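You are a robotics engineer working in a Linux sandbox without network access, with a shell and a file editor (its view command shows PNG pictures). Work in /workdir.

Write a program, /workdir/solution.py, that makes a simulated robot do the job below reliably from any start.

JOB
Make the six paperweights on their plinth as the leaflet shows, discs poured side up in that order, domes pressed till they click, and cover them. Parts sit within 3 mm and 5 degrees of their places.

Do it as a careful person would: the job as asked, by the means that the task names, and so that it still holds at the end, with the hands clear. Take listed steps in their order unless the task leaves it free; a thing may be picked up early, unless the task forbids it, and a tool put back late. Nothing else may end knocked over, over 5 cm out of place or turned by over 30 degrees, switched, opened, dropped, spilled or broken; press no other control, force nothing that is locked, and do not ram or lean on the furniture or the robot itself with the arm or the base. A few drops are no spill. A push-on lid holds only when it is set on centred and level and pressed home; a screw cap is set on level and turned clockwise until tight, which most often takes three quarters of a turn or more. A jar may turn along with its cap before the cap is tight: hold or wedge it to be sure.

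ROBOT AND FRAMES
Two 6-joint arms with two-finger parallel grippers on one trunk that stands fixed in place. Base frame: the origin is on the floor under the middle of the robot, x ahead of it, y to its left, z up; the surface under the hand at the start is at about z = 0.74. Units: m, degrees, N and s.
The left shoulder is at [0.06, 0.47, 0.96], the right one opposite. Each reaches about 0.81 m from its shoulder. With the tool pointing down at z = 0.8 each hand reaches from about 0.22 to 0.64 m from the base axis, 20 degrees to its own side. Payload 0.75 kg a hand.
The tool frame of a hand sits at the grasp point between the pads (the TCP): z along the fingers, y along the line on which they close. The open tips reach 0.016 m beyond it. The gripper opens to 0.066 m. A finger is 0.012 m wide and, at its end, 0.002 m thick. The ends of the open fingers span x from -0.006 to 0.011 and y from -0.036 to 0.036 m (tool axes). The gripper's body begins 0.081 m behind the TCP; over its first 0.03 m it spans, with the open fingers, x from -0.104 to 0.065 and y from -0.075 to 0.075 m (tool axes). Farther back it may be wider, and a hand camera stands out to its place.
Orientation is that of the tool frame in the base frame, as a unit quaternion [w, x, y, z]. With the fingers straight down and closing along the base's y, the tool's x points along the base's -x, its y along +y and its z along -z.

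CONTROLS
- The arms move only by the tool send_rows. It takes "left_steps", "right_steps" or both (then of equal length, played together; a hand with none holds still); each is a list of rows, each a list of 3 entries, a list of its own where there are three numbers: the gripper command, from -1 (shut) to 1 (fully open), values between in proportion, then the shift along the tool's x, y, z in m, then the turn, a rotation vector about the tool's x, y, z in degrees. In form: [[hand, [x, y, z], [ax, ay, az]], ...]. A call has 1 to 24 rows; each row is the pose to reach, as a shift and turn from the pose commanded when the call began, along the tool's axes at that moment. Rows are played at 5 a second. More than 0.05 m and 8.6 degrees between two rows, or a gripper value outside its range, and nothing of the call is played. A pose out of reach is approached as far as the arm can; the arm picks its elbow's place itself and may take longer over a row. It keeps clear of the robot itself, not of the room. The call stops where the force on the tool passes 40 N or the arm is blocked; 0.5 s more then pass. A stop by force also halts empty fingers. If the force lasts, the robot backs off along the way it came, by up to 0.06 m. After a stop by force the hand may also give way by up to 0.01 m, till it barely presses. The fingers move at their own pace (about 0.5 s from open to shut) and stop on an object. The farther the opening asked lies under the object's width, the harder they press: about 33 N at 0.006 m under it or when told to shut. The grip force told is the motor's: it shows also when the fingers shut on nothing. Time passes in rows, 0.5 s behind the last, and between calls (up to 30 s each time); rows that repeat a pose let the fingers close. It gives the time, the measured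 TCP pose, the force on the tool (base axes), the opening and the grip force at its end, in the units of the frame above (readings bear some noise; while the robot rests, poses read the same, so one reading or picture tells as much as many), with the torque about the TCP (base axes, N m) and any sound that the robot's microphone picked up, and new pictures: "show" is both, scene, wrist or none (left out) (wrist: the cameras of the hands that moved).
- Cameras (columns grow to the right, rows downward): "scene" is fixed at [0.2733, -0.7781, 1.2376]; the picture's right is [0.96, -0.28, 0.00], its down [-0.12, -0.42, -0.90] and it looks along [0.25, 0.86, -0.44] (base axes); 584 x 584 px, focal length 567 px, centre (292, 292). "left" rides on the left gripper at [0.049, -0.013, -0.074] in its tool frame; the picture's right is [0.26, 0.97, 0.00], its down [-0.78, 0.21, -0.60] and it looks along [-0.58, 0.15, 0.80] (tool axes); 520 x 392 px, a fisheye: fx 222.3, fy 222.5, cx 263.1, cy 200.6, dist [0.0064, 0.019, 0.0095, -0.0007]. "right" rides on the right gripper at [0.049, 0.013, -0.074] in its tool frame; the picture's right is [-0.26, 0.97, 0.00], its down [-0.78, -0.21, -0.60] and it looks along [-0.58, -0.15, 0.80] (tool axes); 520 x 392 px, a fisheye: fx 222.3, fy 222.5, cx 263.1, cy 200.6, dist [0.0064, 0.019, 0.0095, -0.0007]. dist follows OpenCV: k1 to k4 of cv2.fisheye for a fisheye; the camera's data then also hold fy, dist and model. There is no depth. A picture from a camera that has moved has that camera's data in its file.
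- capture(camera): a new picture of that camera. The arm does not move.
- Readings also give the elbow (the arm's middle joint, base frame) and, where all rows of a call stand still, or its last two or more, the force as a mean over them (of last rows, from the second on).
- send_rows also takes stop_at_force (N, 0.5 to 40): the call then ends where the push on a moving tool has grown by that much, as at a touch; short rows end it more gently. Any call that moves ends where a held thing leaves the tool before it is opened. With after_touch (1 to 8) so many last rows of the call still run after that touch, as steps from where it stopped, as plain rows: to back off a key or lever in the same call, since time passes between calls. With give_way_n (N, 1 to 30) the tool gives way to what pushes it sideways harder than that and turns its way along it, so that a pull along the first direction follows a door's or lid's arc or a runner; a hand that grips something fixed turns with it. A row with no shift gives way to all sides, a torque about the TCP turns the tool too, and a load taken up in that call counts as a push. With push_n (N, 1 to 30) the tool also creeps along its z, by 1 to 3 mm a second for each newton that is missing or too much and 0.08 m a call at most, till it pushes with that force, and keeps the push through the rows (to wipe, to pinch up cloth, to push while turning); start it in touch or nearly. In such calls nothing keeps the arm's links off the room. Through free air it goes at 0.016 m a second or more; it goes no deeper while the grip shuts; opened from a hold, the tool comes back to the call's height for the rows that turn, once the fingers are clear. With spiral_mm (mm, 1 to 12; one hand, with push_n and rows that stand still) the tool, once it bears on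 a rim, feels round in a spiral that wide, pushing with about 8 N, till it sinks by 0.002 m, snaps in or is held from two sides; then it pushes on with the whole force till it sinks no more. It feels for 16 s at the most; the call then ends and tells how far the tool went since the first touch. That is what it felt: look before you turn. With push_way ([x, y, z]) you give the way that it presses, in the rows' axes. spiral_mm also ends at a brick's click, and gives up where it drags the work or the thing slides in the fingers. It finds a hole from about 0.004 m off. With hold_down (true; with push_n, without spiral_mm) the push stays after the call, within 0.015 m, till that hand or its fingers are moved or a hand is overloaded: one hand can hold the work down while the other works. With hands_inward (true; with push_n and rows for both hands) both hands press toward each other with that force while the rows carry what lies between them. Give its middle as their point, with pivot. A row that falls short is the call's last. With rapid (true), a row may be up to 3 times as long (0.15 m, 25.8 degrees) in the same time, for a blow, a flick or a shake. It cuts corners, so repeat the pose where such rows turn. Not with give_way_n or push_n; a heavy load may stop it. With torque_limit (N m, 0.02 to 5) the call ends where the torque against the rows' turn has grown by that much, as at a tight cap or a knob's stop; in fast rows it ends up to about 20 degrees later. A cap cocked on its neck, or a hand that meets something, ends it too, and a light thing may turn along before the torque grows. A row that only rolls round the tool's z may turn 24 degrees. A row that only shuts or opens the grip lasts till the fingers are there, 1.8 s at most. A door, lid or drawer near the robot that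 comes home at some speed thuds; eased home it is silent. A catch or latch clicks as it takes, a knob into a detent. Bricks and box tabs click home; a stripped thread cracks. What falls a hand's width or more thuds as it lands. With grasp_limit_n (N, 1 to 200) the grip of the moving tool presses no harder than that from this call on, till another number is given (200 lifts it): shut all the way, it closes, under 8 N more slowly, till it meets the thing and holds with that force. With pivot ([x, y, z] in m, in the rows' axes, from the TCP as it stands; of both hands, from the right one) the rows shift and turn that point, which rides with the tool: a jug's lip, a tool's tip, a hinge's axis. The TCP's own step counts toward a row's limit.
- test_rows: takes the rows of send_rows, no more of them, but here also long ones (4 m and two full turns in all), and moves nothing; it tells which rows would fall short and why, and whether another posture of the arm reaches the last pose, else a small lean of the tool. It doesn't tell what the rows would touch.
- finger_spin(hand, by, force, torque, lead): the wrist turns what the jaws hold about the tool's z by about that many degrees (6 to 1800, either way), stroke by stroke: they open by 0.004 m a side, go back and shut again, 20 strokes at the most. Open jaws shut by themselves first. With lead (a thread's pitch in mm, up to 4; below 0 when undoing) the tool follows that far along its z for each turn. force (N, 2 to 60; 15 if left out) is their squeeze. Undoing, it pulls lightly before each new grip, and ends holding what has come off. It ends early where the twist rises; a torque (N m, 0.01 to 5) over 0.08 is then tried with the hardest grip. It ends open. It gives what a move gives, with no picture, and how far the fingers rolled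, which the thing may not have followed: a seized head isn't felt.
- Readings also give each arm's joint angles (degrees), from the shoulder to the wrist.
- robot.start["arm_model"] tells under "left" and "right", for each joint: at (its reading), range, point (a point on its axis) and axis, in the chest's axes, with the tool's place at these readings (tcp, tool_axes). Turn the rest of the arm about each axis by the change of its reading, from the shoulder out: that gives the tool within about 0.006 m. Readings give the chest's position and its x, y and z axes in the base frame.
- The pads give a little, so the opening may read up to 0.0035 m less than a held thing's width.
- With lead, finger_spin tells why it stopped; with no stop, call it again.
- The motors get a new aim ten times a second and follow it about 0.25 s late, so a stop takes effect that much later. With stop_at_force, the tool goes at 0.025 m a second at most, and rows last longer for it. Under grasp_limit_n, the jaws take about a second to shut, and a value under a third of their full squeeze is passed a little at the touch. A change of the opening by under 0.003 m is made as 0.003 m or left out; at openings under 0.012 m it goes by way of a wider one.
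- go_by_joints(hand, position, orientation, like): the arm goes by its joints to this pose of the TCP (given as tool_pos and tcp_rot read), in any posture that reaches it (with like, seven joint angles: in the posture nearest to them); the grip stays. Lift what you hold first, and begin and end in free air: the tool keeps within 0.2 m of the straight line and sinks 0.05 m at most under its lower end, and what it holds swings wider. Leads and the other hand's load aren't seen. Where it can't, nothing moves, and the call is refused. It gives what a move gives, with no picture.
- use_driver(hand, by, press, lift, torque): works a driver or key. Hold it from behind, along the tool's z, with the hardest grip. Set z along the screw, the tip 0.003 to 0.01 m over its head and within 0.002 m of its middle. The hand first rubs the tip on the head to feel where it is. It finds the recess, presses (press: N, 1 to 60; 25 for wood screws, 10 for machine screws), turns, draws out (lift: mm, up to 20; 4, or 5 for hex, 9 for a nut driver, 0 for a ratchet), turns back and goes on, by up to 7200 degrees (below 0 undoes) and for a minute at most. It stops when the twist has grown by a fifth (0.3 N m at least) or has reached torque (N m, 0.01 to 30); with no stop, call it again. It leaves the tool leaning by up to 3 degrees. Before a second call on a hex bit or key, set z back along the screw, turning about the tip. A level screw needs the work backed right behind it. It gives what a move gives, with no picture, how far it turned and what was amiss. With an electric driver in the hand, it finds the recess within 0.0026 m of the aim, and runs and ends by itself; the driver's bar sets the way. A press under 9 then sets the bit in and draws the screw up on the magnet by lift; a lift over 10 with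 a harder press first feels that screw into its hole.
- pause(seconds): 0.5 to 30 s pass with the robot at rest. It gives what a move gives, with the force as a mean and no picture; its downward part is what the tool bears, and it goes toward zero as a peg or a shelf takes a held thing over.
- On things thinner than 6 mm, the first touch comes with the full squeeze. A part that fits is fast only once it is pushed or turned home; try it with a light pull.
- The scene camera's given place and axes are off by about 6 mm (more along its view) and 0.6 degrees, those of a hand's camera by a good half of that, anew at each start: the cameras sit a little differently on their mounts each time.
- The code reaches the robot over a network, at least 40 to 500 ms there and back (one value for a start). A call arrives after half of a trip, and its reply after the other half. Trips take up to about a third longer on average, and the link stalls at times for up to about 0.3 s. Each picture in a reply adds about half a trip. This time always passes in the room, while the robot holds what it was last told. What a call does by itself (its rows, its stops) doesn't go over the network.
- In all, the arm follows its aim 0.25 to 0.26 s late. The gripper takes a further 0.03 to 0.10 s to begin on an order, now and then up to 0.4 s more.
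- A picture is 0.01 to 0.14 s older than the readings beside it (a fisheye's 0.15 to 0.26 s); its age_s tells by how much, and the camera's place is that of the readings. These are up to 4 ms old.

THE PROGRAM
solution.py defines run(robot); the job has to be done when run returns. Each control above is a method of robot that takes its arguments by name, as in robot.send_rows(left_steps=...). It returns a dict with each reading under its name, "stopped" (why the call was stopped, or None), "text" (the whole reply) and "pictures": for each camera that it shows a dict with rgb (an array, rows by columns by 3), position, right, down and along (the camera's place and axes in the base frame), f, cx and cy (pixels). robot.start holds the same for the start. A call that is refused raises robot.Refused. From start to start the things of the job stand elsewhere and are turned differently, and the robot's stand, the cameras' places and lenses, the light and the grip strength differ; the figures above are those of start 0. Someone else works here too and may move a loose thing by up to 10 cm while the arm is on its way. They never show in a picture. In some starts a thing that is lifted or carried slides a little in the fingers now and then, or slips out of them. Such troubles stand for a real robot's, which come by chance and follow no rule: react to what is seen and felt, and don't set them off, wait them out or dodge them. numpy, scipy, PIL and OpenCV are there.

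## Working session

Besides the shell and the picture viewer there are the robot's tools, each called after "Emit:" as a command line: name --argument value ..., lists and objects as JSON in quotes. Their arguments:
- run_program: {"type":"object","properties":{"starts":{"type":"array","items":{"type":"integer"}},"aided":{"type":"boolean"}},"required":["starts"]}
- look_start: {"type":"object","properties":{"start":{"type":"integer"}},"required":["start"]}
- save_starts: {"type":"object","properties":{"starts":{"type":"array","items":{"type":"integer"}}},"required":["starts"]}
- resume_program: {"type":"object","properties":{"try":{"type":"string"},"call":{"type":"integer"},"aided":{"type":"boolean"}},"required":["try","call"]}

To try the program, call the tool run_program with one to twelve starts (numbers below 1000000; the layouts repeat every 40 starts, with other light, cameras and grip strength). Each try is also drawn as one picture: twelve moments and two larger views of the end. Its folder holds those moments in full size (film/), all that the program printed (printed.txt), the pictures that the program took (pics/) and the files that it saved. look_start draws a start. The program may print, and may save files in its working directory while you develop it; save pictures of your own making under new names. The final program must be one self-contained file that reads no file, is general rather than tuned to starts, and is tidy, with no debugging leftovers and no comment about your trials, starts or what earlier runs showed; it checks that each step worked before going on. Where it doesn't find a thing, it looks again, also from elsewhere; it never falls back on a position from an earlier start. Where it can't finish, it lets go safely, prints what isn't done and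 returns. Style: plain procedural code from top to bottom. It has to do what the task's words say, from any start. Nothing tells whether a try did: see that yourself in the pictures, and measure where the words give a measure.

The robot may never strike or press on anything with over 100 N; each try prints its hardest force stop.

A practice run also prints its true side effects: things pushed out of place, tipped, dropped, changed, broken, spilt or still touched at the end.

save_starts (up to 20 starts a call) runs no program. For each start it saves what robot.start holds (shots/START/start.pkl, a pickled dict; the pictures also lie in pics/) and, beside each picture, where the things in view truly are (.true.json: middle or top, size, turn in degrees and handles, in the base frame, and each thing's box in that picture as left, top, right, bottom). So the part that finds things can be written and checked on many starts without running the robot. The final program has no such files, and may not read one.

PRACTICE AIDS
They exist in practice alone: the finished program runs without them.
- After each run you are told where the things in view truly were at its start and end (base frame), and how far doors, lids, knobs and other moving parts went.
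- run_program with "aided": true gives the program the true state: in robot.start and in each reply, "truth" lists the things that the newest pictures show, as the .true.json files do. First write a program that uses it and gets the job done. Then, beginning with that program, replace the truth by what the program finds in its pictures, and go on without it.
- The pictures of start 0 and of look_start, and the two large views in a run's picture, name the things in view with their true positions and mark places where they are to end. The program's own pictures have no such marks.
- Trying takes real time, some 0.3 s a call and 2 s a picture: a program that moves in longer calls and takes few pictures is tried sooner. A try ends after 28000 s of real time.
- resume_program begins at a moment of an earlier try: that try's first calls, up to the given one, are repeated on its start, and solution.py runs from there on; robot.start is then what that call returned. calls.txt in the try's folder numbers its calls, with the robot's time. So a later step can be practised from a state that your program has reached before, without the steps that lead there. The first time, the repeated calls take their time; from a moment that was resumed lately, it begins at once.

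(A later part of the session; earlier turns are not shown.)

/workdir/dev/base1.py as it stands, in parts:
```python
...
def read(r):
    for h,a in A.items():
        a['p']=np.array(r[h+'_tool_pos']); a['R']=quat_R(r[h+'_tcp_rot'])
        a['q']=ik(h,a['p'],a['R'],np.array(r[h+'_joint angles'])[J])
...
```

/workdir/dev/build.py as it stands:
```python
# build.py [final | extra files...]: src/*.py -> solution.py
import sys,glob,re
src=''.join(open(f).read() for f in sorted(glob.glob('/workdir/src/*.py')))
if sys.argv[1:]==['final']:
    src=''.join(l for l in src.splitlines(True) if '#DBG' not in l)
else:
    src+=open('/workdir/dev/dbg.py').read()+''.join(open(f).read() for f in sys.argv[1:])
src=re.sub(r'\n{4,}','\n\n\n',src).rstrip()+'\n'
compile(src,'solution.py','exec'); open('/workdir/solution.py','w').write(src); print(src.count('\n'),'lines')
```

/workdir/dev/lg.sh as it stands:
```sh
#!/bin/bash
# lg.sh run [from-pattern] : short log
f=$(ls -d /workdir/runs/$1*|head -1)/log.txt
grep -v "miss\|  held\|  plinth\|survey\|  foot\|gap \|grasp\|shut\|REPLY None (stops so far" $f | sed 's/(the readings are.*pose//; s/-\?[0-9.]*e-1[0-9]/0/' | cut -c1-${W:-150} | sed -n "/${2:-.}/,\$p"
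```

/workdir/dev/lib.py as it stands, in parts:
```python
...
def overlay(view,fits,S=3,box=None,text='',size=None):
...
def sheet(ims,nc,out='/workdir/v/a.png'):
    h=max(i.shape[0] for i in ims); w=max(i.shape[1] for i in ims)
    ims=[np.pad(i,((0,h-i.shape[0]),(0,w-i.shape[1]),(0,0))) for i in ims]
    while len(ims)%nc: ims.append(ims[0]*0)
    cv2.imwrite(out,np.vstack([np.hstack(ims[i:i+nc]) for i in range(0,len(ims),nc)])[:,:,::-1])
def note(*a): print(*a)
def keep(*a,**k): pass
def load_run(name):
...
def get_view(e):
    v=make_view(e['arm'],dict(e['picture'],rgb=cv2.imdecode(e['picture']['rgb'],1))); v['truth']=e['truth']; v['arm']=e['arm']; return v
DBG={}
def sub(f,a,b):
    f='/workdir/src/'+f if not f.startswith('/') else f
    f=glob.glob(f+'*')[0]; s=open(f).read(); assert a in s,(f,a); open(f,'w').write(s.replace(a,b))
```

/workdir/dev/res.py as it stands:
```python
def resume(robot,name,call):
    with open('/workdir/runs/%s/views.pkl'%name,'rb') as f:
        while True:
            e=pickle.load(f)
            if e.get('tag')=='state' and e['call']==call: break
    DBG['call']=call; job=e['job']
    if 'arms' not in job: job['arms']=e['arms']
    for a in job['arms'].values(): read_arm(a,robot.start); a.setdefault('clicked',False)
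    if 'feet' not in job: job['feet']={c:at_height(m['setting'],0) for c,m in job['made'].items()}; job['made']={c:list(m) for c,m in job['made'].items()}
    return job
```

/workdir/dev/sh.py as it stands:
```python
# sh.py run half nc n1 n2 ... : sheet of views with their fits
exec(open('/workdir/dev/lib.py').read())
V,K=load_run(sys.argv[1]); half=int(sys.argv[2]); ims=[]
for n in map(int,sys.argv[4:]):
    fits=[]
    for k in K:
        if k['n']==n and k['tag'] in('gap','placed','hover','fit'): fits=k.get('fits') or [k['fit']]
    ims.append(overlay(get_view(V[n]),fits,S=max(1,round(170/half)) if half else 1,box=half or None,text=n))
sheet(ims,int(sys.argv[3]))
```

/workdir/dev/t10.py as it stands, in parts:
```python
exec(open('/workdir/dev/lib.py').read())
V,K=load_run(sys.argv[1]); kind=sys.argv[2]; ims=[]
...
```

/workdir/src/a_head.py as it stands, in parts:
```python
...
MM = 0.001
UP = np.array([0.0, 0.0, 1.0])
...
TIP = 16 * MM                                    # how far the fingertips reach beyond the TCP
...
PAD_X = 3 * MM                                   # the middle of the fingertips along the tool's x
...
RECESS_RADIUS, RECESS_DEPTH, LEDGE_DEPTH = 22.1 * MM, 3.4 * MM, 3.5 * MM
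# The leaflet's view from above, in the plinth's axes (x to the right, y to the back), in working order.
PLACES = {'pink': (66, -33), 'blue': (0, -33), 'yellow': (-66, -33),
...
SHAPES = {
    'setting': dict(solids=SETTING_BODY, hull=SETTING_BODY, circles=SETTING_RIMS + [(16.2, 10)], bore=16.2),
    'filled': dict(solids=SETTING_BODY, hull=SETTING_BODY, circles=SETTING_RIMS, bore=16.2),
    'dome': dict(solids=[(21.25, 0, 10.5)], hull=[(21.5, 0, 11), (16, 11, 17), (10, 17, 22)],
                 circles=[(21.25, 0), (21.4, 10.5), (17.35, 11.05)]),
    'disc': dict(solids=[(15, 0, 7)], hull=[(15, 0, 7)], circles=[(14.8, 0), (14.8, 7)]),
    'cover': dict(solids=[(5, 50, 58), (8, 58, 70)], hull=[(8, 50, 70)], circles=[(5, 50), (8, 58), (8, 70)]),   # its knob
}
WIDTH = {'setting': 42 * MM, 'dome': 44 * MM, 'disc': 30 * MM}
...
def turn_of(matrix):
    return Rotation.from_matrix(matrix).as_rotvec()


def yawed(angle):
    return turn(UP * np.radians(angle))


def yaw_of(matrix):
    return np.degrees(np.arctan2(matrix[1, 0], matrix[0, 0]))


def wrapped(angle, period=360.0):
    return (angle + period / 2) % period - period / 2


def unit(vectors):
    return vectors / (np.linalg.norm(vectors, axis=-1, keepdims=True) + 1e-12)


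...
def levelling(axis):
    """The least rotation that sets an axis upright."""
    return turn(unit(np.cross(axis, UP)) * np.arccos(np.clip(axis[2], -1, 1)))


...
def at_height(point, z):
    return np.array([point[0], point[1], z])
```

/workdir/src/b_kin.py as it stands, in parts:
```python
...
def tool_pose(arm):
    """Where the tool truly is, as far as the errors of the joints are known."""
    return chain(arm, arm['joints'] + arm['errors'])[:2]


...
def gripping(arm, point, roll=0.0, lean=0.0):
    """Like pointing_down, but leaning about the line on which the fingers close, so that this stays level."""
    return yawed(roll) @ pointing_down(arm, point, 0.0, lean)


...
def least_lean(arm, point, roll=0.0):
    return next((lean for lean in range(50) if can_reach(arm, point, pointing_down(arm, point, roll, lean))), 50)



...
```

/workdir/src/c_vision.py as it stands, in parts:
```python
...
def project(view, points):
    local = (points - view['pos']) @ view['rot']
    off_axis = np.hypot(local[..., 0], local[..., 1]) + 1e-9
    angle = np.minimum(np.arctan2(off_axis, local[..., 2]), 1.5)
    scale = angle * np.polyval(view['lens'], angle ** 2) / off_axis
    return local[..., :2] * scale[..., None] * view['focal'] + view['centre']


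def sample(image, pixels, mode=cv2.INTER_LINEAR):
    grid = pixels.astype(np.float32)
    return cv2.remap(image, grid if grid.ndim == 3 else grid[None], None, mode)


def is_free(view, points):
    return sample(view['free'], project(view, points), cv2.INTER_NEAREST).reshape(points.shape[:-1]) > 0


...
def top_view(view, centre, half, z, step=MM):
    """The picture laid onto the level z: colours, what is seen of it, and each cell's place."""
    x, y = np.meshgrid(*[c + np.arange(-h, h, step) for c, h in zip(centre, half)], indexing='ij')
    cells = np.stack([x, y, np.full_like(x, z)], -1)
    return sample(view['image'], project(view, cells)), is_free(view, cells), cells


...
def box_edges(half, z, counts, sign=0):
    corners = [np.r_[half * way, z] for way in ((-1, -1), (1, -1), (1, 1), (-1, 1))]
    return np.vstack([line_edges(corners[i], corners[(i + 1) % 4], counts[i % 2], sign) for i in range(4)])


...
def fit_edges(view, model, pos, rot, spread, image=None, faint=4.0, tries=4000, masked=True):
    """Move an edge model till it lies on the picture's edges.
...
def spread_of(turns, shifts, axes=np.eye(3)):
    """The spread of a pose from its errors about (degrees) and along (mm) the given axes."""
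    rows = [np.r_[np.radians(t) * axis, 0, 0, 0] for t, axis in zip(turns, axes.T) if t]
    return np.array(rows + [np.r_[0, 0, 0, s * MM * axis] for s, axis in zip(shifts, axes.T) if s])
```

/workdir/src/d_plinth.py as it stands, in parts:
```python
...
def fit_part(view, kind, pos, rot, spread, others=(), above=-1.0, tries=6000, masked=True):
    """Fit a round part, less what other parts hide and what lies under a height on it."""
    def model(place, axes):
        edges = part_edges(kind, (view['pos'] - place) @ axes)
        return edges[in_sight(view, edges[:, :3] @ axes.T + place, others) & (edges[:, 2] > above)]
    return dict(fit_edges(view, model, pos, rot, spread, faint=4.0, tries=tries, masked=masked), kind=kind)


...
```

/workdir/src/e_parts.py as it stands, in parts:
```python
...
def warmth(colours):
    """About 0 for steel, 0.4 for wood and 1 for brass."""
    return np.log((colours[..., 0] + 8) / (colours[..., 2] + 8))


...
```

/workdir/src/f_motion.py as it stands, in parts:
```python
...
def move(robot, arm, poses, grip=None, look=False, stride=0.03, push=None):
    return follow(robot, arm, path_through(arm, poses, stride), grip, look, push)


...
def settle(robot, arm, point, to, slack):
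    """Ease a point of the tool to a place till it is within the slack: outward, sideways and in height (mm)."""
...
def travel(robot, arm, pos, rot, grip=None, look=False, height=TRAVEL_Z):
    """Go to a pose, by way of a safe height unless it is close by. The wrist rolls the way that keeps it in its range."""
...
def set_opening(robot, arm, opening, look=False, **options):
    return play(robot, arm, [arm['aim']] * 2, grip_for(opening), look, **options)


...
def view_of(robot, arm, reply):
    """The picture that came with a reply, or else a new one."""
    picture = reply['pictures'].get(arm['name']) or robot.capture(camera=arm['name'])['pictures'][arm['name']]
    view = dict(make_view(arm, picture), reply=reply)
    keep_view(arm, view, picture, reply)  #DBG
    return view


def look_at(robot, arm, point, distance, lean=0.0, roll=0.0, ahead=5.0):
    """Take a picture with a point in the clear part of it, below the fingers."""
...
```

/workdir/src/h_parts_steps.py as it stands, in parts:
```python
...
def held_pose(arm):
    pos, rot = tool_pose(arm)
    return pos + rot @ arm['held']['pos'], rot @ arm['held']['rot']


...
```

View /workdir/v/a.png

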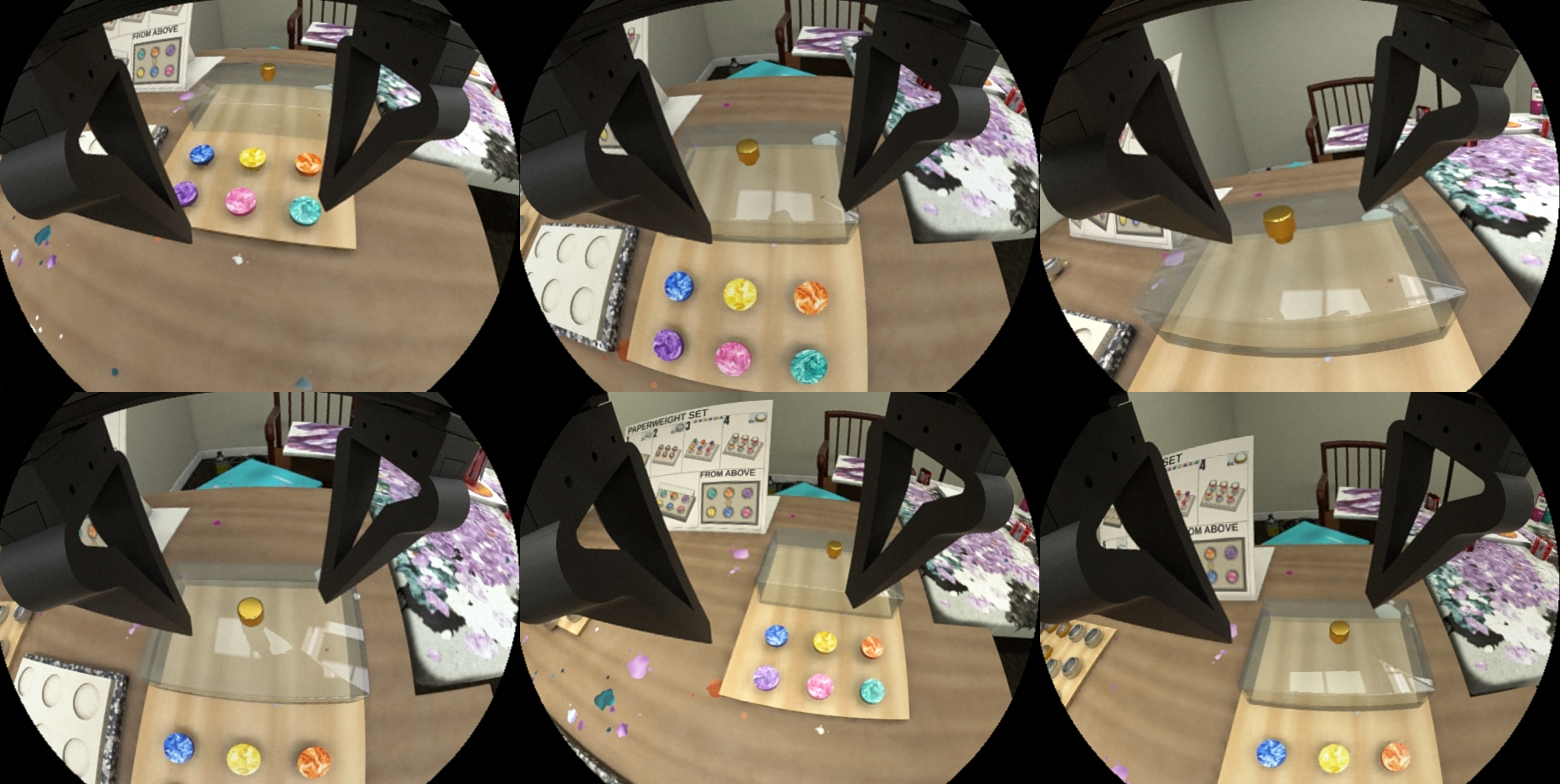

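```bash
cd /workdir; cat > /tmp/e.py <<'E'
exec(open('/workdir/dev/lib.py').read())
sub('a_','''    'disc': dict(solids=[(15, 0, 7)], hull=[(15, 0, 7)], circles=[(14.8, 0), (14.8, 7)]),
''','''    'disc': dict(solids=[(15, 0, 7)], hull=[(15, 0, 7)], circles=[(14.8, 0), (14.8, 7)]),
    'cover': dict(solids=[(5, 50, 58), (8, 58, 70)], hull=[(8, 50, 70)], circles=[(5, 50), (8, 58), (8, 70)]),   # its knob
''')
E
python3 /tmp/e.py
cat > dev/exp16.py <<'E'
def brass_spots(view):
    brass = ((warmth(view['image']) > 0.8) & (view['image'][..., 1] > 0.45 * view['image'][..., 0]) & (view['free'] > 0)).astype(np.uint8)
    count, _, stats, centres = cv2.connectedComponentsWithStats(cv2.morphologyEx(brass, cv2.MORPH_OPEN, np.ones((3, 3))))
    _, seen, cells = top_view(view, (0.55, -0.2), (0.3, 0.3), 0.811)
    px = project(view, cells).reshape(-1, 2)
    return [(cells.reshape(-1, 3)[np.argmin(((px - c) ** 2).sum(1))], s[4]) for c, s in zip(centres[1:], stats[1:])]
def run(robot):
    job=resume(robot,'017_start7',38); arm=job['arms']['right']; left=job['arms']['left']
    view=look_at(robot,arm,np.array([0.64,-0.26,0.8]),0.26,lean=8.0)
    spots=brass_spots(view); note('spots',spots)
    knob=max([s for s in spots if s[0][0]>0.57],key=lambda s:s[1])[0]
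    pos=at_height(knob,0.749)
    for d,lean,roll in ((0.2,0,0),(0.15,5,30),(0.15,5,-30),(0.12,8,0)):
        view=look_at(robot,arm,pos+0.06*UP,d,lean,roll,ahead=12)
        fit=fit_part(view,'cover',pos,np.eye(3),spread_of([0,0,0],[4,4,2]),tries=20000); note('knob',fit['quality'],fit['pos']/MM); keep('fit',fit=fit)
        pos=fit['pos']
    g=pos+0.063*UP
    lean=least_lean(arm,g+0.03*UP)+1
    rot=gripping(arm,g,0,lean); tcp=g-rot@[PAD_X,0,TIP-6*MM]
    view=view_of(robot,arm,travel(robot,arm,tcp+0.03*UP,rot,1.0,look=True,height=0.88))
    fit=fit_part(view,'cover',pos,np.eye(3),spread_of([0,0,0],[2,2,2]),tries=20000); note('knob',fit['quality'],fit['pos']/MM,lean); keep('fit',fit=fit)
    tcp=tcp+fit['pos']-pos; pos=fit['pos']
    view_of(robot,arm,move(robot,arm,[(tcp,rot)],look=True,stride=0.01))
    set_opening(robot,arm,0.03)
    settle(robot,arm,np.zeros(3),tcp,(1.5,1.5,1.5))
    r=set_opening(robot,arm,0,look=True); view_of(robot,arm,r); note('open',arm['opening'],r['right_contact_force'])
    now,axes=tool_pose(arm)
    arm['held']=dict(kind='cover',pos=axes.T@(pos-now),rot=axes.T,width=arm['opening'])
    r=move(robot,arm,[(now+0.03*UP,axes)],look=True,stride=0.01); view_of(robot,arm,r); note('lifted',(tool_pose(arm)[0]-now)/MM,r['right_contact_force'])
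    P,R=arm['plinth']; dy=wrapped(yaw_of(R)+93-41,180)+41; note('turn',dy)
    rot=yawed(dy)@axes
    for h in (0.06,):
        to=P+h*UP-rot@arm['held']['pos']
        r=travel(robot,arm,to,rot,look=True,height=0.89); view_of(robot,arm,r); note('over',(held_pose(arm)[0]-P)/MM,r['right_contact_force'],arm['joints'])
    look_at(robot,left,left['plinth'][0],0.27,lean=30.0,ahead=10)
    keep('state', job=job, kind='end', colour='', call=DBG['call'])
    to=P+0.008*UP-rot@arm['held']['pos']
    r=move(robot,arm,[(to,rot)],look=True,stride=0.01); view_of(robot,arm,r); note('over',(held_pose(arm)[0]-P)/MM,r['right_contact_force'])
    view_of(robot,left,dict(pictures={}))
E
python3 dev/build.py dev/res.py dev/exp16.py
```

```text
1256 lines
```

Emit:
resume_program --try "017_start7" --call 38 --aided true

```text
start 7: the program ran to its end; ended at 140 s after 20 calls; force stops 0; side effects: pw lid is still touched; picture: runs/018_start7/film.png
truly, at the start (base frame, m): slate plinth middle [0.526, 0.005, 0.752], turned 10.0 degrees; metal setting middle [0.432, 0.278, 0.758], turned 128.0 degrees; teal poured disc middle [0.434, -0.318, 0.759], turned -93.0 degrees; metal setting middle [0.429, 0.192, 0.758], turned 74.0 degrees; orange poured disc middle [0.492, -0.32, 0.759], turned -93.0 degrees; metal setting middle [0.525, 0.274, 0.758], turned -90.0 degrees; purple poured disc middle [0.44, -0.194, 0.759], turned -93.0 degrees; metal setting middle [0.549, 0.195, 0.758], turned 122.0 degrees; yellow poured disc middle [0.495, -0.259, 0.759], turned -93.0 degrees; metal setting middle [0.597, 0.274, 0.758], turned -90.0 degrees; blue poured disc middle [0.498, -0.197, 0.759], turned -93.0 degrees; metal setting middle [0.642, 0.211, 0.756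], turned -32.0 degrees; pink poured disc middle [0.437, -0.256, 0.759], turned -93.0 degrees; clear cover middle [0.62, -0.264, 0.784], turned -93.0 degrees; glass dome middle [0.434, 0.41, 0.76], turned 81.0 degrees; glass dome middle [0.453, 0.346, 0.76], turned -90.0 degrees
truly, at the end (base frame, m): slate plinth middle [0.319, 0.005, 0.752], turned 15.0 degrees; metal setting middle [0.432, 0.278, 0.758], turned 128.0 degrees; teal poured disc middle [0.434, -0.318, 0.759], turned -93.0 degrees; metal setting middle [0.429, 0.192, 0.758], turned 74.0 degrees; orange poured disc middle [0.492, -0.32, 0.759], turned -93.0 degrees; metal setting middle [0.525, 0.274, 0.758], turned -90.0 degrees; purple poured disc middle [0.44, -0.194, 0.759], turned -93.0 degrees; metal setting middle [0.549, 0.195, 0.758], turned 122.0 degrees; yellow poured disc middle [0.495, -0.259, 0.759], turned -93.0 degrees; metal setting middle [0.597, 0.274, 0.758], turned -90.0 degrees; blue poured disc middle [0.498, -0.197, 0.759], turned -93.0 degrees; metal setting middle [0.642, 0.211, 0.756], turned -32.0 degrees; pink poured disc middle [0.437, -0.256, 0.759], turned -93.0 degrees; clear cover middle [0.325, 0.002, 0.807], turned 16.0 degrees; glass dome middle [0.453, 0.346, 0.76], turned -90.0 degrees; glass dome middle [0.525, 0.418, 0.76], turned -90.0 degrees
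```

```bash
cd /workdir; dev/lg.sh 018; python3 dev/sh.py 018 0 3 1 4 5 7 8 9 10 11 12
```

```text
c39 v0 spots (([0.63 -0.27 0.81] 371) ([0.85 -0.28 0.81] 248) ([0.85 -0.18 0.81] 98))
c40 v1 knob 0.453 [626.7 -267.7 749.2]
c41 v2 knob 0.416 [627.4 -266.9 748.5]
c42 v3 knob 0.339 [626.1 -267.5 748.2]
c43 v4 knob 0.369 [626.7 -267.8 750.1]
c44 v5 knob 0.316 [627.4 -267.7 749.3] 8
c52 v7 open 0.021 (22.3 7.6 -0.2)
c53 v8 lifted [-1.08 -1.15 23.0] (2.1 0.5 -10.8)
c53 v8 turn 109.2
c55 v9 over [2.32 -1.01 60.0] (-10.8 -16.8 -4.3) [58.3 39.9 61.3 7.20 76.8 -72.9]
c57 v11 over [3.22 -0.82 7.42] (-1.5 -3.2 2.5)
```

View /workdir/v/a.png

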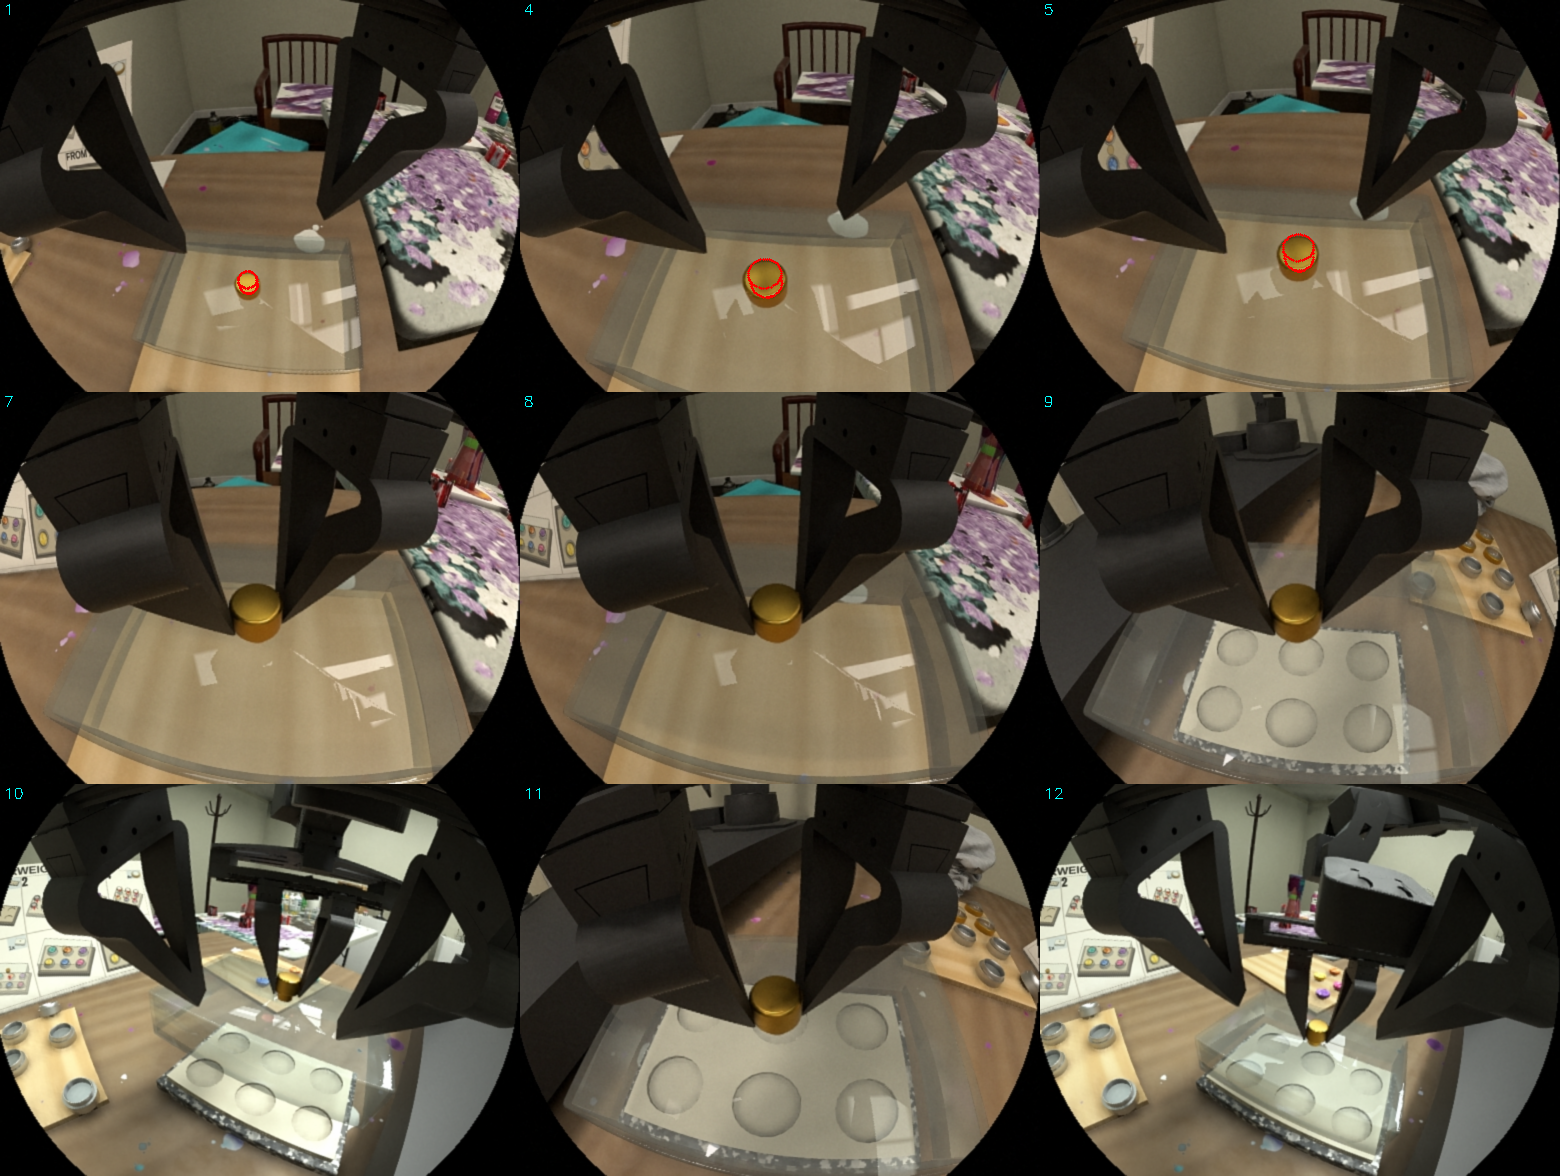

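```bash
cd /workdir; cat > dev/t11.py <<'E'
exec(open('/workdir/dev/lib.py').read())
V,K=load_run('018')
def enh(v,box,S=3):
    im=v['image'][box[1]:box[3],box[0]:box[2]]
    g=cv2.resize(im,None,fx=S,fy=S,interpolation=cv2.INTER_CUBIC)
    m=cv2.GaussianBlur(g,(0,0),14*S)
    return np.clip(128+(g-m)*4,0,255).astype(np.uint8)[::-1,::-1].copy()
sheet([enh(get_view(V[n]),(10,0,510,230),3) for n in (2,11)],1)
E
python3 dev/t11.py
```

```text
(no output)
```

View /workdir/v/a.png

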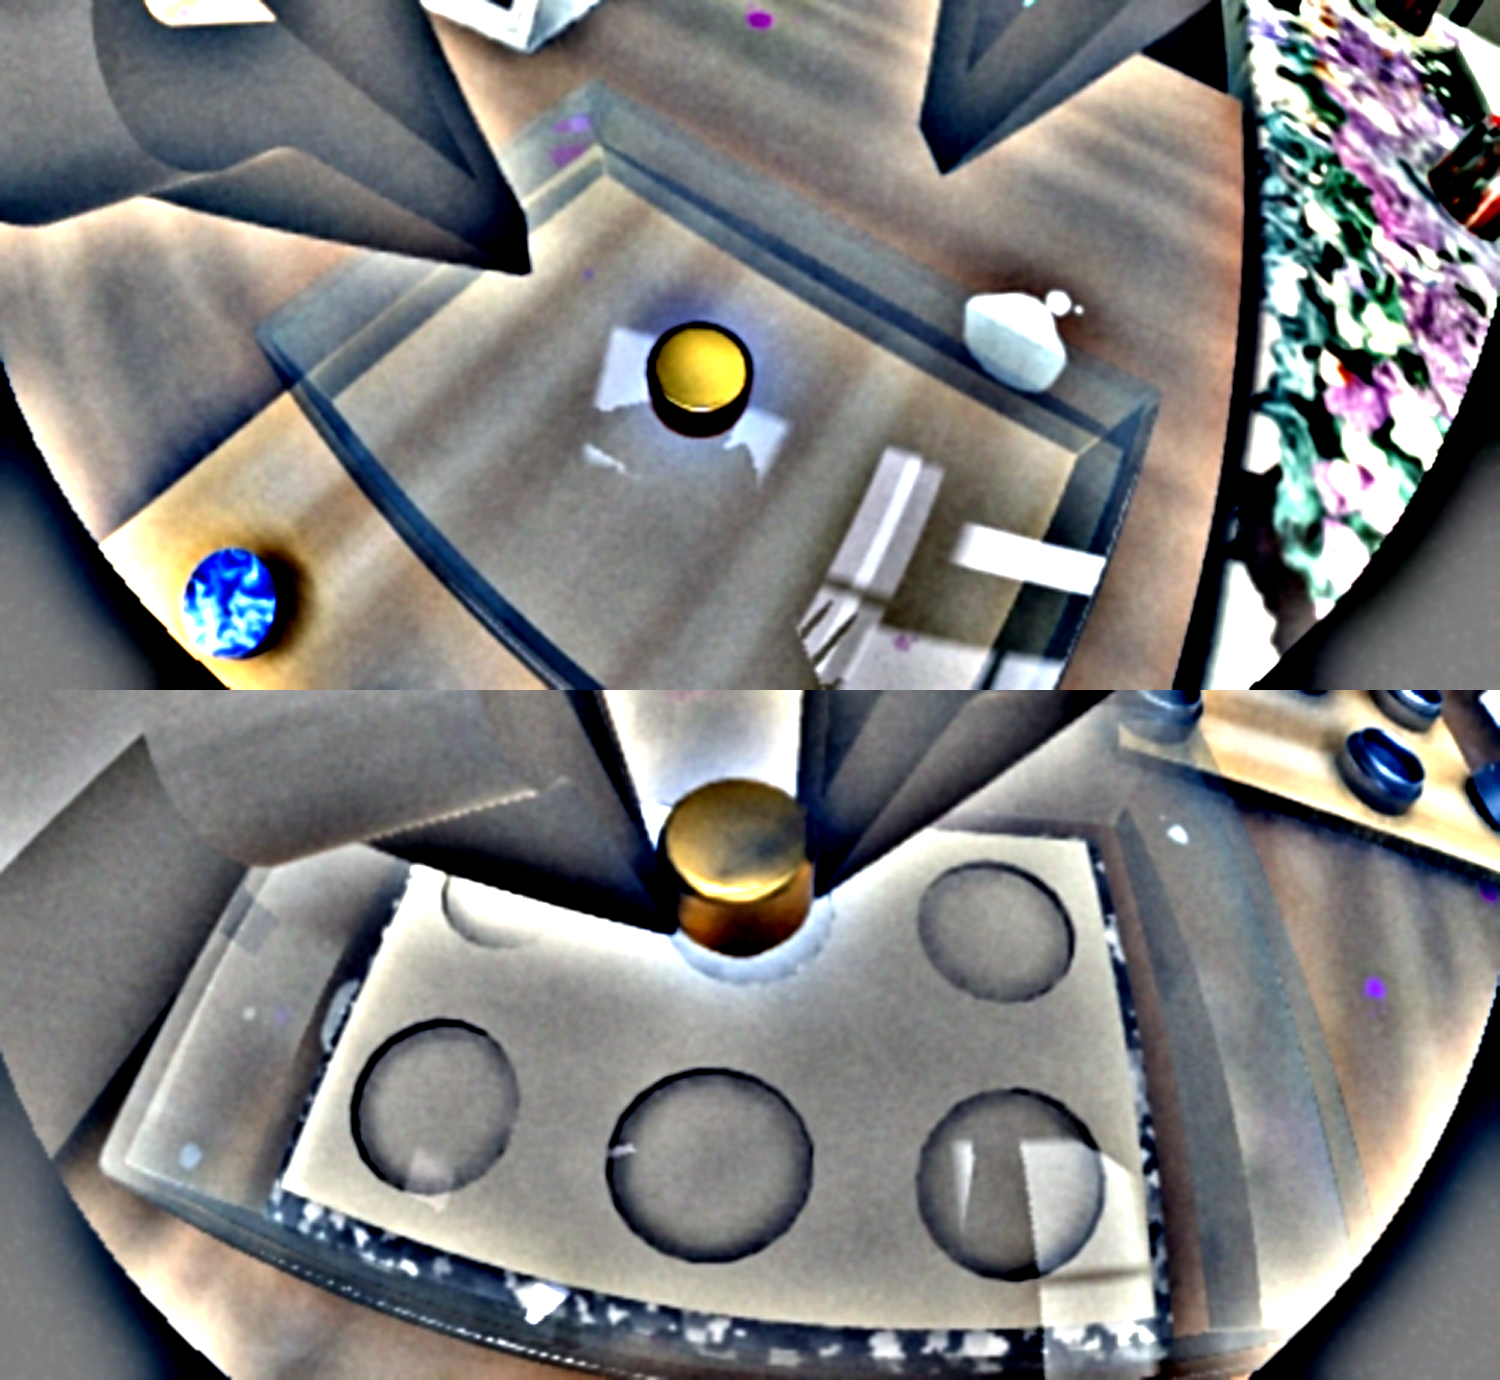

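```bash
cd /workdir; cat > dev/t12.py <<'E'
exec(open('/workdir/dev/lib.py').read())
V,K=load_run('018'); views={n:get_view(V[n]) for n in range(0,12)}
best=[]
for r in (10,10.5,11,11.5):
  for h in (12,14,16):
    SHAPES['cover']=dict(solids=[(r,70-h,70)],hull=[(r,70-h,70)],circles=[(r,70-h),(r,70)])
    fs=[fit_part(views[n],'cover',np.array([.625,-.268,.749]),np.eye(3),spread_of([0,0,0],[3,3,3]),tries=6000) for n in (1,2,3,4,5,6)]
    print(r,h,np.mean([f['quality'] for f in fs]).round(3),np.mean([f['pos'] for f in fs],0)/MM,np.std([f['pos'] for f in fs],0)/MM)
E
python3 dev/t12.py
```

```text
10 12 0.588 [ 622.08 -267.96  751.63] [1.21 0.56 2.52]
10 14 0.583 [ 623.04 -267.7   750.84] [0.55 0.75 2.24]
10 16 0.597 [ 623.62 -268.01  751.07] [0.49 0.48 1.65]
10.5 12 0.66 [ 622.71 -267.94  751.2 ] [0.51 0.65 2.8 ]
10.5 14 0.633 [ 623.47 -267.79  750.95] [0.38 0.21 0.64]
10.5 16 0.633 [ 624.84 -267.35  748.81] [0.73 0.25 0.9 ]
11 12 0.671 [ 624.15 -267.68  748.63] [0.43 0.19 0.55]
11 14 0.65 [ 625.18 -267.4   747.21] [0.47 0.34 0.38]
11 16 0.617 [ 626.67 -266.91  744.86] [0.66 0.6  0.2 ]
11.5 12 0.651 [ 626.07 -267.17  744.33] [0.56 0.58 0.75]
11.5 14 0.648 [ 626.99 -266.97  743.13] [0.58 0.67 0.74]
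11.5 16 0.539 [ 627.4  -266.9   744.13] [1.04 0.59 2.88]
```

```bash
cd /workdir; cat > dev/t12.py <<'E'
exec(open('/workdir/dev/lib.py').read())
V,K=load_run('018'); views={n:get_view(V[n]) for n in range(0,12)}
SHAPES['cover']=dict(solids=[(11,58,70)],hull=[(11,58,70)],circles=[(11,58),(11,70)])
P={n:fit_part(views[n],'cover',np.array([.624,-.268,.749]),np.eye(3),spread_of([0,0,0],[3,3,.3]),tries=6000)['pos'] for n in (1,2,3,4,5,6)}
def chan(v): 
    return np.dstack([70*warmth(v['image']),40*np.log(v['image'].mean(2)+8)]).astype(np.float32)
ds=np.arange(-8,6,.25); zs=np.arange(-6,60,.5)
def evmap(yaw,side,ns):
    M=np.zeros((len(zs),len(ds)))
    for n in ns:
        v=views[n]; im=chan(v)
        for j,d in enumerate(ds):
            e=box_edges(np.array([102.5+d,69.5+d])*MM,0,(30,30))[30*side+2:30*side+28]
            pts=(e[None,:,:3]+zs[:,None,None]*MM*UP)@yawed(yaw).T+P[n]; t=e[:,3:6]@yawed(yaw).T
            px=project(v,pts); al=unit(project(v,pts+t*1e-4)-px); ac=np.stack([al[...,1],-al[...,0]],-1)
            g=(sample(im,px+ac*.8)-sample(im,px-ac*.8))*is_free(v,pts)[...,None]
            M[:,j]+=np.linalg.norm(np.clip(g,-4,4).sum(1),axis=-1)/26
    return M/len(ns)
ims=[]
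for side in range(4):
    M=evmap(-91.8,side,(1,2,3,4,5,6)); print(M.max())
    im=cv2.applyColorMap(np.clip(M/M.max()*255,0,255).astype(np.uint8),cv2.COLORMAP_JET)[::-1,:,::-1]
    im=cv2.resize(im,None,fx=6,fy=6,interpolation=cv2.INTER_NEAREST).copy()
    for z in (0,10,20,30,40,50): y=int((len(zs)-1-(z+6)*2)*6+3); cv2.line(im,(0,y),(im.shape[1],y),(255,255,255),1); cv2.putText(im,str(z),(2,y-2),0,.5,(255,255,255))
    for d in (-3,0): x=int((d+8)*4*6+3); cv2.line(im,(x,0),(x,im.shape[0]),(255,255,255),1)
    ims.append(np.pad(im,((0,0),(0,8),(0,0))))
sheet(ims,4)
E
python3 dev/t12.py
```

```text
3.055971453587214
3.5039250453313193
4.158457080523173
3.6717265049616494
```

View /workdir/v/a.png

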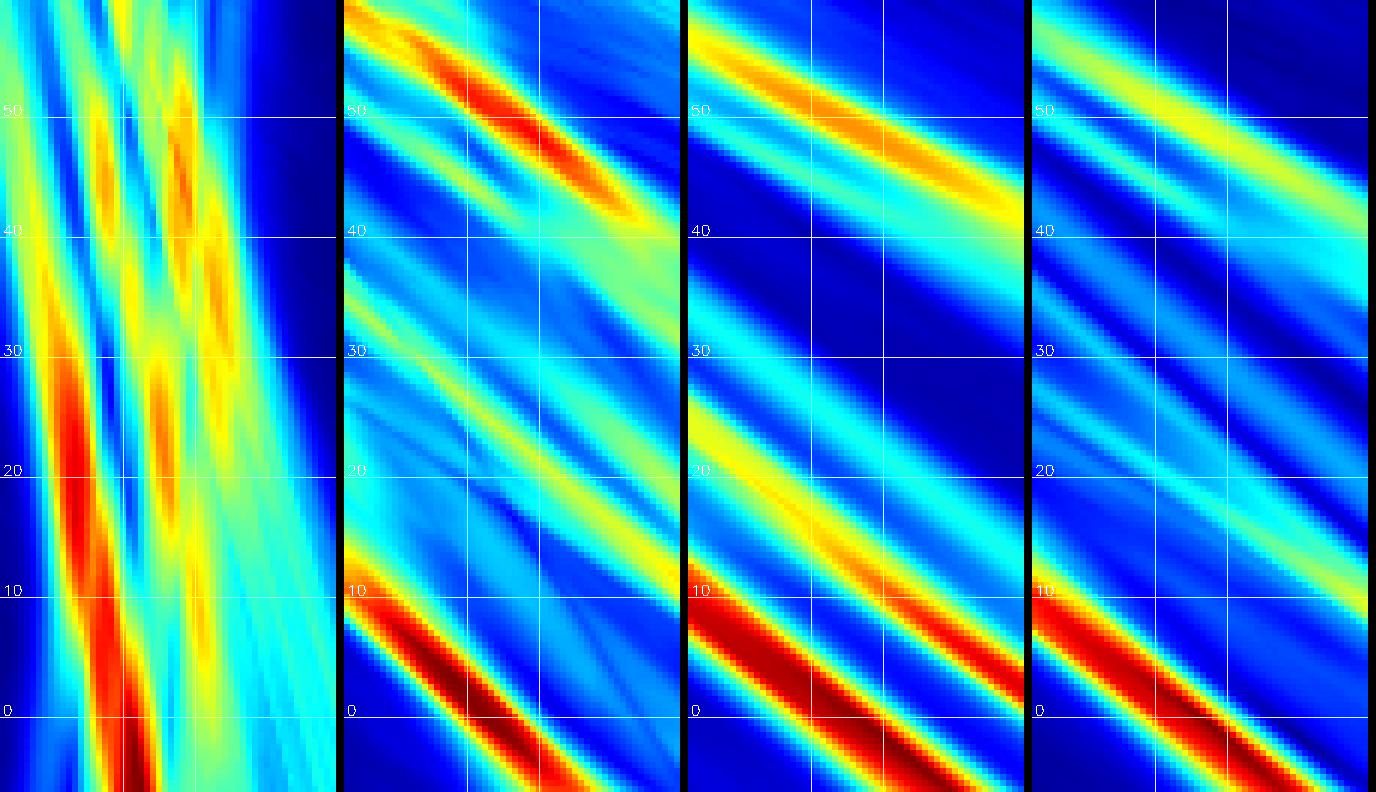

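```bash
cd /workdir; cat > /tmp/e.py <<'E'
exec(open('/workdir/dev/lib.py').read())
sub('a_','''    'cover': dict(solids=[(5, 50, 58), (8, 58, 70)], hull=[(8, 50, 70)], circles=[(5, 50), (8, 58), (8, 70)]),   # its knob
''','''    'knob': dict(solids=[(11, 0, 12)], hull=[(11, 0, 12)], circles=[(11, 0), (11, 12)]),
''')
sub('a_','''# The leaflet's view''','''COVER_HALF, COVER_WALL, COVER_HEIGHT = np.array([102.5, 69.5]) * MM, 3 * MM, 48.5 * MM
KNOB_Z = 58 * MM                                 # the underside of the cover's knob, over the cover's foot
# The leaflet's view''')
open('src/i_cover.py','w').write('''

# ---------------------------------------------------------------- step 5: finding the cover

def fit_walls(view, pos, rot, spread, foot=True):
    """Fit the cover's edges, from the middle of its knob's underside. They show as faint steps in tint and shade."""
    edges = [box_edges(COVER_HALF, COVER_HEIGHT - KNOB_Z, (70, 48)),
             box_edges(COVER_HALF - COVER_WALL, COVER_HEIGHT - COVER_WALL - KNOB_Z, (24, 16))]
    edges = np.vstack(edges + [box_edges(COVER_HALF - COVER_WALL, -KNOB_Z, (36, 24))] * foot)
    image = np.dstack([70 * warmth(view['image']), 40 * np.log(view['image'].mean(2) + 8)]).astype(np.float32)
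    return fit_edges(view, lambda *_: edges, pos, rot, spread, image, faint=0.6, tries=12000)
''')
E
python3 /tmp/e.py; cat > dev/t12.py <<'E'
exec(open('/workdir/dev/lib.py').read())
V,K=load_run('018')
for e in V.values(): e['arm']['held']=None
views={n:get_view(V[n]) for n in range(0,13)}
ims=[]
for n in (0,1,2,3,4,5,6,7,8,9,11):
    v=views[n]
    if n<=7: pos,rot=np.array([.624,-.268,.807]),yawed(-89)
    else: pos,rot=v['tool_pos']+v['tool_rot']@hp,v['tool_rot']@hr
    k=fit_part(v,'knob',pos,rot,spread_of([0,0,0],[3,3,1]),masked=n<7)
    for foot in (False,True):
        f=fit_walls(v,k['pos'],rot,spread_of([1.5,1.5,4],[.5,.5,.5]),foot)
        print(n,'knob %.2f'%k['quality'],k['pos']/MM,'walls %.2f %d'%(f['quality'],f['count']),(f['pos']-k['pos'])/MM,'yaw %.2f'%yaw_of(f['rot']),np.degrees(turn_of(levelling(f['rot'][:,2])))[:2],
          'hand',v['tool_rot'].T@(f['pos']-v['tool_pos'])/MM,np.degrees(turn_of(v['tool_rot'].T@f['rot']@hr.T)) if n>7 else '')
    if n==7: hp,hr=v['tool_rot'].T@(f['pos']-v['tool_pos']),v['tool_rot'].T@f['rot']
    if n in(1,4,8,11): ims.append(overlay(v,[f,k],S=2,box=(0,0,520,250),text=n))
sheet(ims,2)
E
python3 dev/t12.py
```

```text
0 knob 0.57 [ 624.3  -267.68  807.08] walls 0.60 263 [ 0.16  1.18 -1.72] yaw -92.21 [ 0.73 -0.35] hand [ 38.62   7.47 176.41] 
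0 knob 0.57 [ 624.3  -267.68  807.08] walls 0.55 364 [-0.13  0.98 -1.81] yaw -92.22 [0.68 0.57] hand [ 38.96   7.39 176.41] 
1 knob 0.60 [ 623.33 -267.52  807.2 ] walls 0.56 290 [ 0.71  0.12 -1.41] yaw -91.75 [ 0.27 -0.42] hand [  6.96   8.07 126.85] 
1 knob 0.60 [ 623.33 -267.52  807.2 ] walls 0.49 407 [-1.08  0.29 -0.61] yaw -91.61 [0.22 0.64] hand [  8.39   8.83 125.75] 
2 knob 0.66 [ 624.14 -267.56  806.78] walls 0.64 220 [ 0.46  0.08 -0.82] yaw -91.61 [ 0.06 -0.53] hand [19.17 12.63 75.45] 
2 knob 0.66 [ 624.14 -267.56  806.78] walls 0.52 309 [ 0.28  0.44 -0.53] yaw -91.67 [-0.27  0.06] hand [18.96 12.97 75.15] 
3 knob 0.70 [ 623.98 -268.09  806.64] walls 0.56 213 [ 0.39  0.04 -0.8 ] yaw -91.89 [-0.23 -0.25] hand [18.2   6.18 74.27] 
3 knob 0.70 [ 623.98 -268.09  806.64] walls 0.47 312 [ 0.18 -0.1  -0.41] yaw -92.06 [-0.11  0.29] hand [18.32  6.05 73.85] 
4 knob 0.69 [ 624.39 -267.9   806.54] walls 0.66 157 [ 0.12  0.09 -0.35] yaw -91.80 [ 0.14 -0.12] hand [23.63 10.29 44.17] 
4 knob 0.69 [ 624.39 -267.9   806.54] walls 0.49 234 [-0.61 -0.17 -0.07] yaw -91.38 [-0.24  0.73] hand [24.34 10.29 43.73] 
5 knob 0.69 [ 624.31 -267.51  806.4 ] walls 0.65 202 [ 0.3  -0.22 -0.21] yaw -91.67 [-0.11 -0.14] hand [10.65  0.11 46.49] 
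5 knob 0.69 [ 624.31 -267.51  806.4 ] walls 0.52 311 [ 0.34  0.11 -0.07] yaw -91.69 [ 0.23 -0.27] hand [10.48  0.4  46.37] 
6 knob 0.65 [ 624.28 -267.59  806.74] walls 0.61 137 [ 0.28  0.02 -0.42] yaw -91.88 [-0.01 -0.04] hand [ 7.39  0.32 15.3 ] 
6 knob 0.65 [ 624.28 -267.59  806.74] walls 0.51 225 [ 0.59 -0.16  0.27] yaw -91.80 [ 0.37 -0.44] hand [ 7.06  0.04 14.66] 
7 knob 0.52 [ 624.98 -269.04  806.59] walls 0.67 99 [ 0.59 -0.01 -0.2 ] yaw -91.86 [ 0.04 -0.33] hand [ 4.41 -0.41 14.26] 
7 knob 0.52 [ 624.98 -269.04  806.59] walls 0.56 182 [ 0.59  0.26 -0.03] yaw -91.83 [ 0.59 -0.42] hand [ 4.29 -0.16 14.1 ] 
8 knob 0.49 [ 623.85 -270.29  829.47] walls 0.71 101 [ 0.35  0.1  -0.12] yaw -91.99 [ 0.12 -0.75] hand [ 4.51 -0.33 14.34] [-0.45 -0.52  0.19]
8 knob 0.49 [ 623.85 -270.29  829.47] walls 0.60 185 [0.58 0.17 0.08] yaw -91.97 [-0.06 -0.98] hand [ 4.25 -0.34 14.17] [-0.69 -0.37  0.2 ]
9 knob 0.51 [328.57  -0.08 882.32] walls 0.66 102 [-0.08  0.17 -0.24] yaw 16.90 [0.12 0.44] hand [ 4.81 -0.37 14.31] [-0.49 -0.82  0.43]
9 knob 0.51 [328.57  -0.08 882.32] walls 0.46 186 [-0.41  0.43 -0.13] yaw 17.22 [0.32 0.68] hand [ 4.39 -0.27 14.25] [-0.47 -0.51  0.11]
11 knob 0.52 [329.58  -0.27 829.82] walls 0.63 101 [-0.05  0.28 -0.3 ] yaw 16.84 [-0.12  0.31] hand [ 4.86 -0.46 14.25] [-0.59 -0.84  0.5 ]
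11 knob 0.52 [329.58  -0.27 829.82] walls 0.49 186 [-0.2   0.59 -0.24] yaw 17.15 [0.13 0.63] hand [ 4.52 -0.55 14.24] [-0.55 -0.44  0.17]
```

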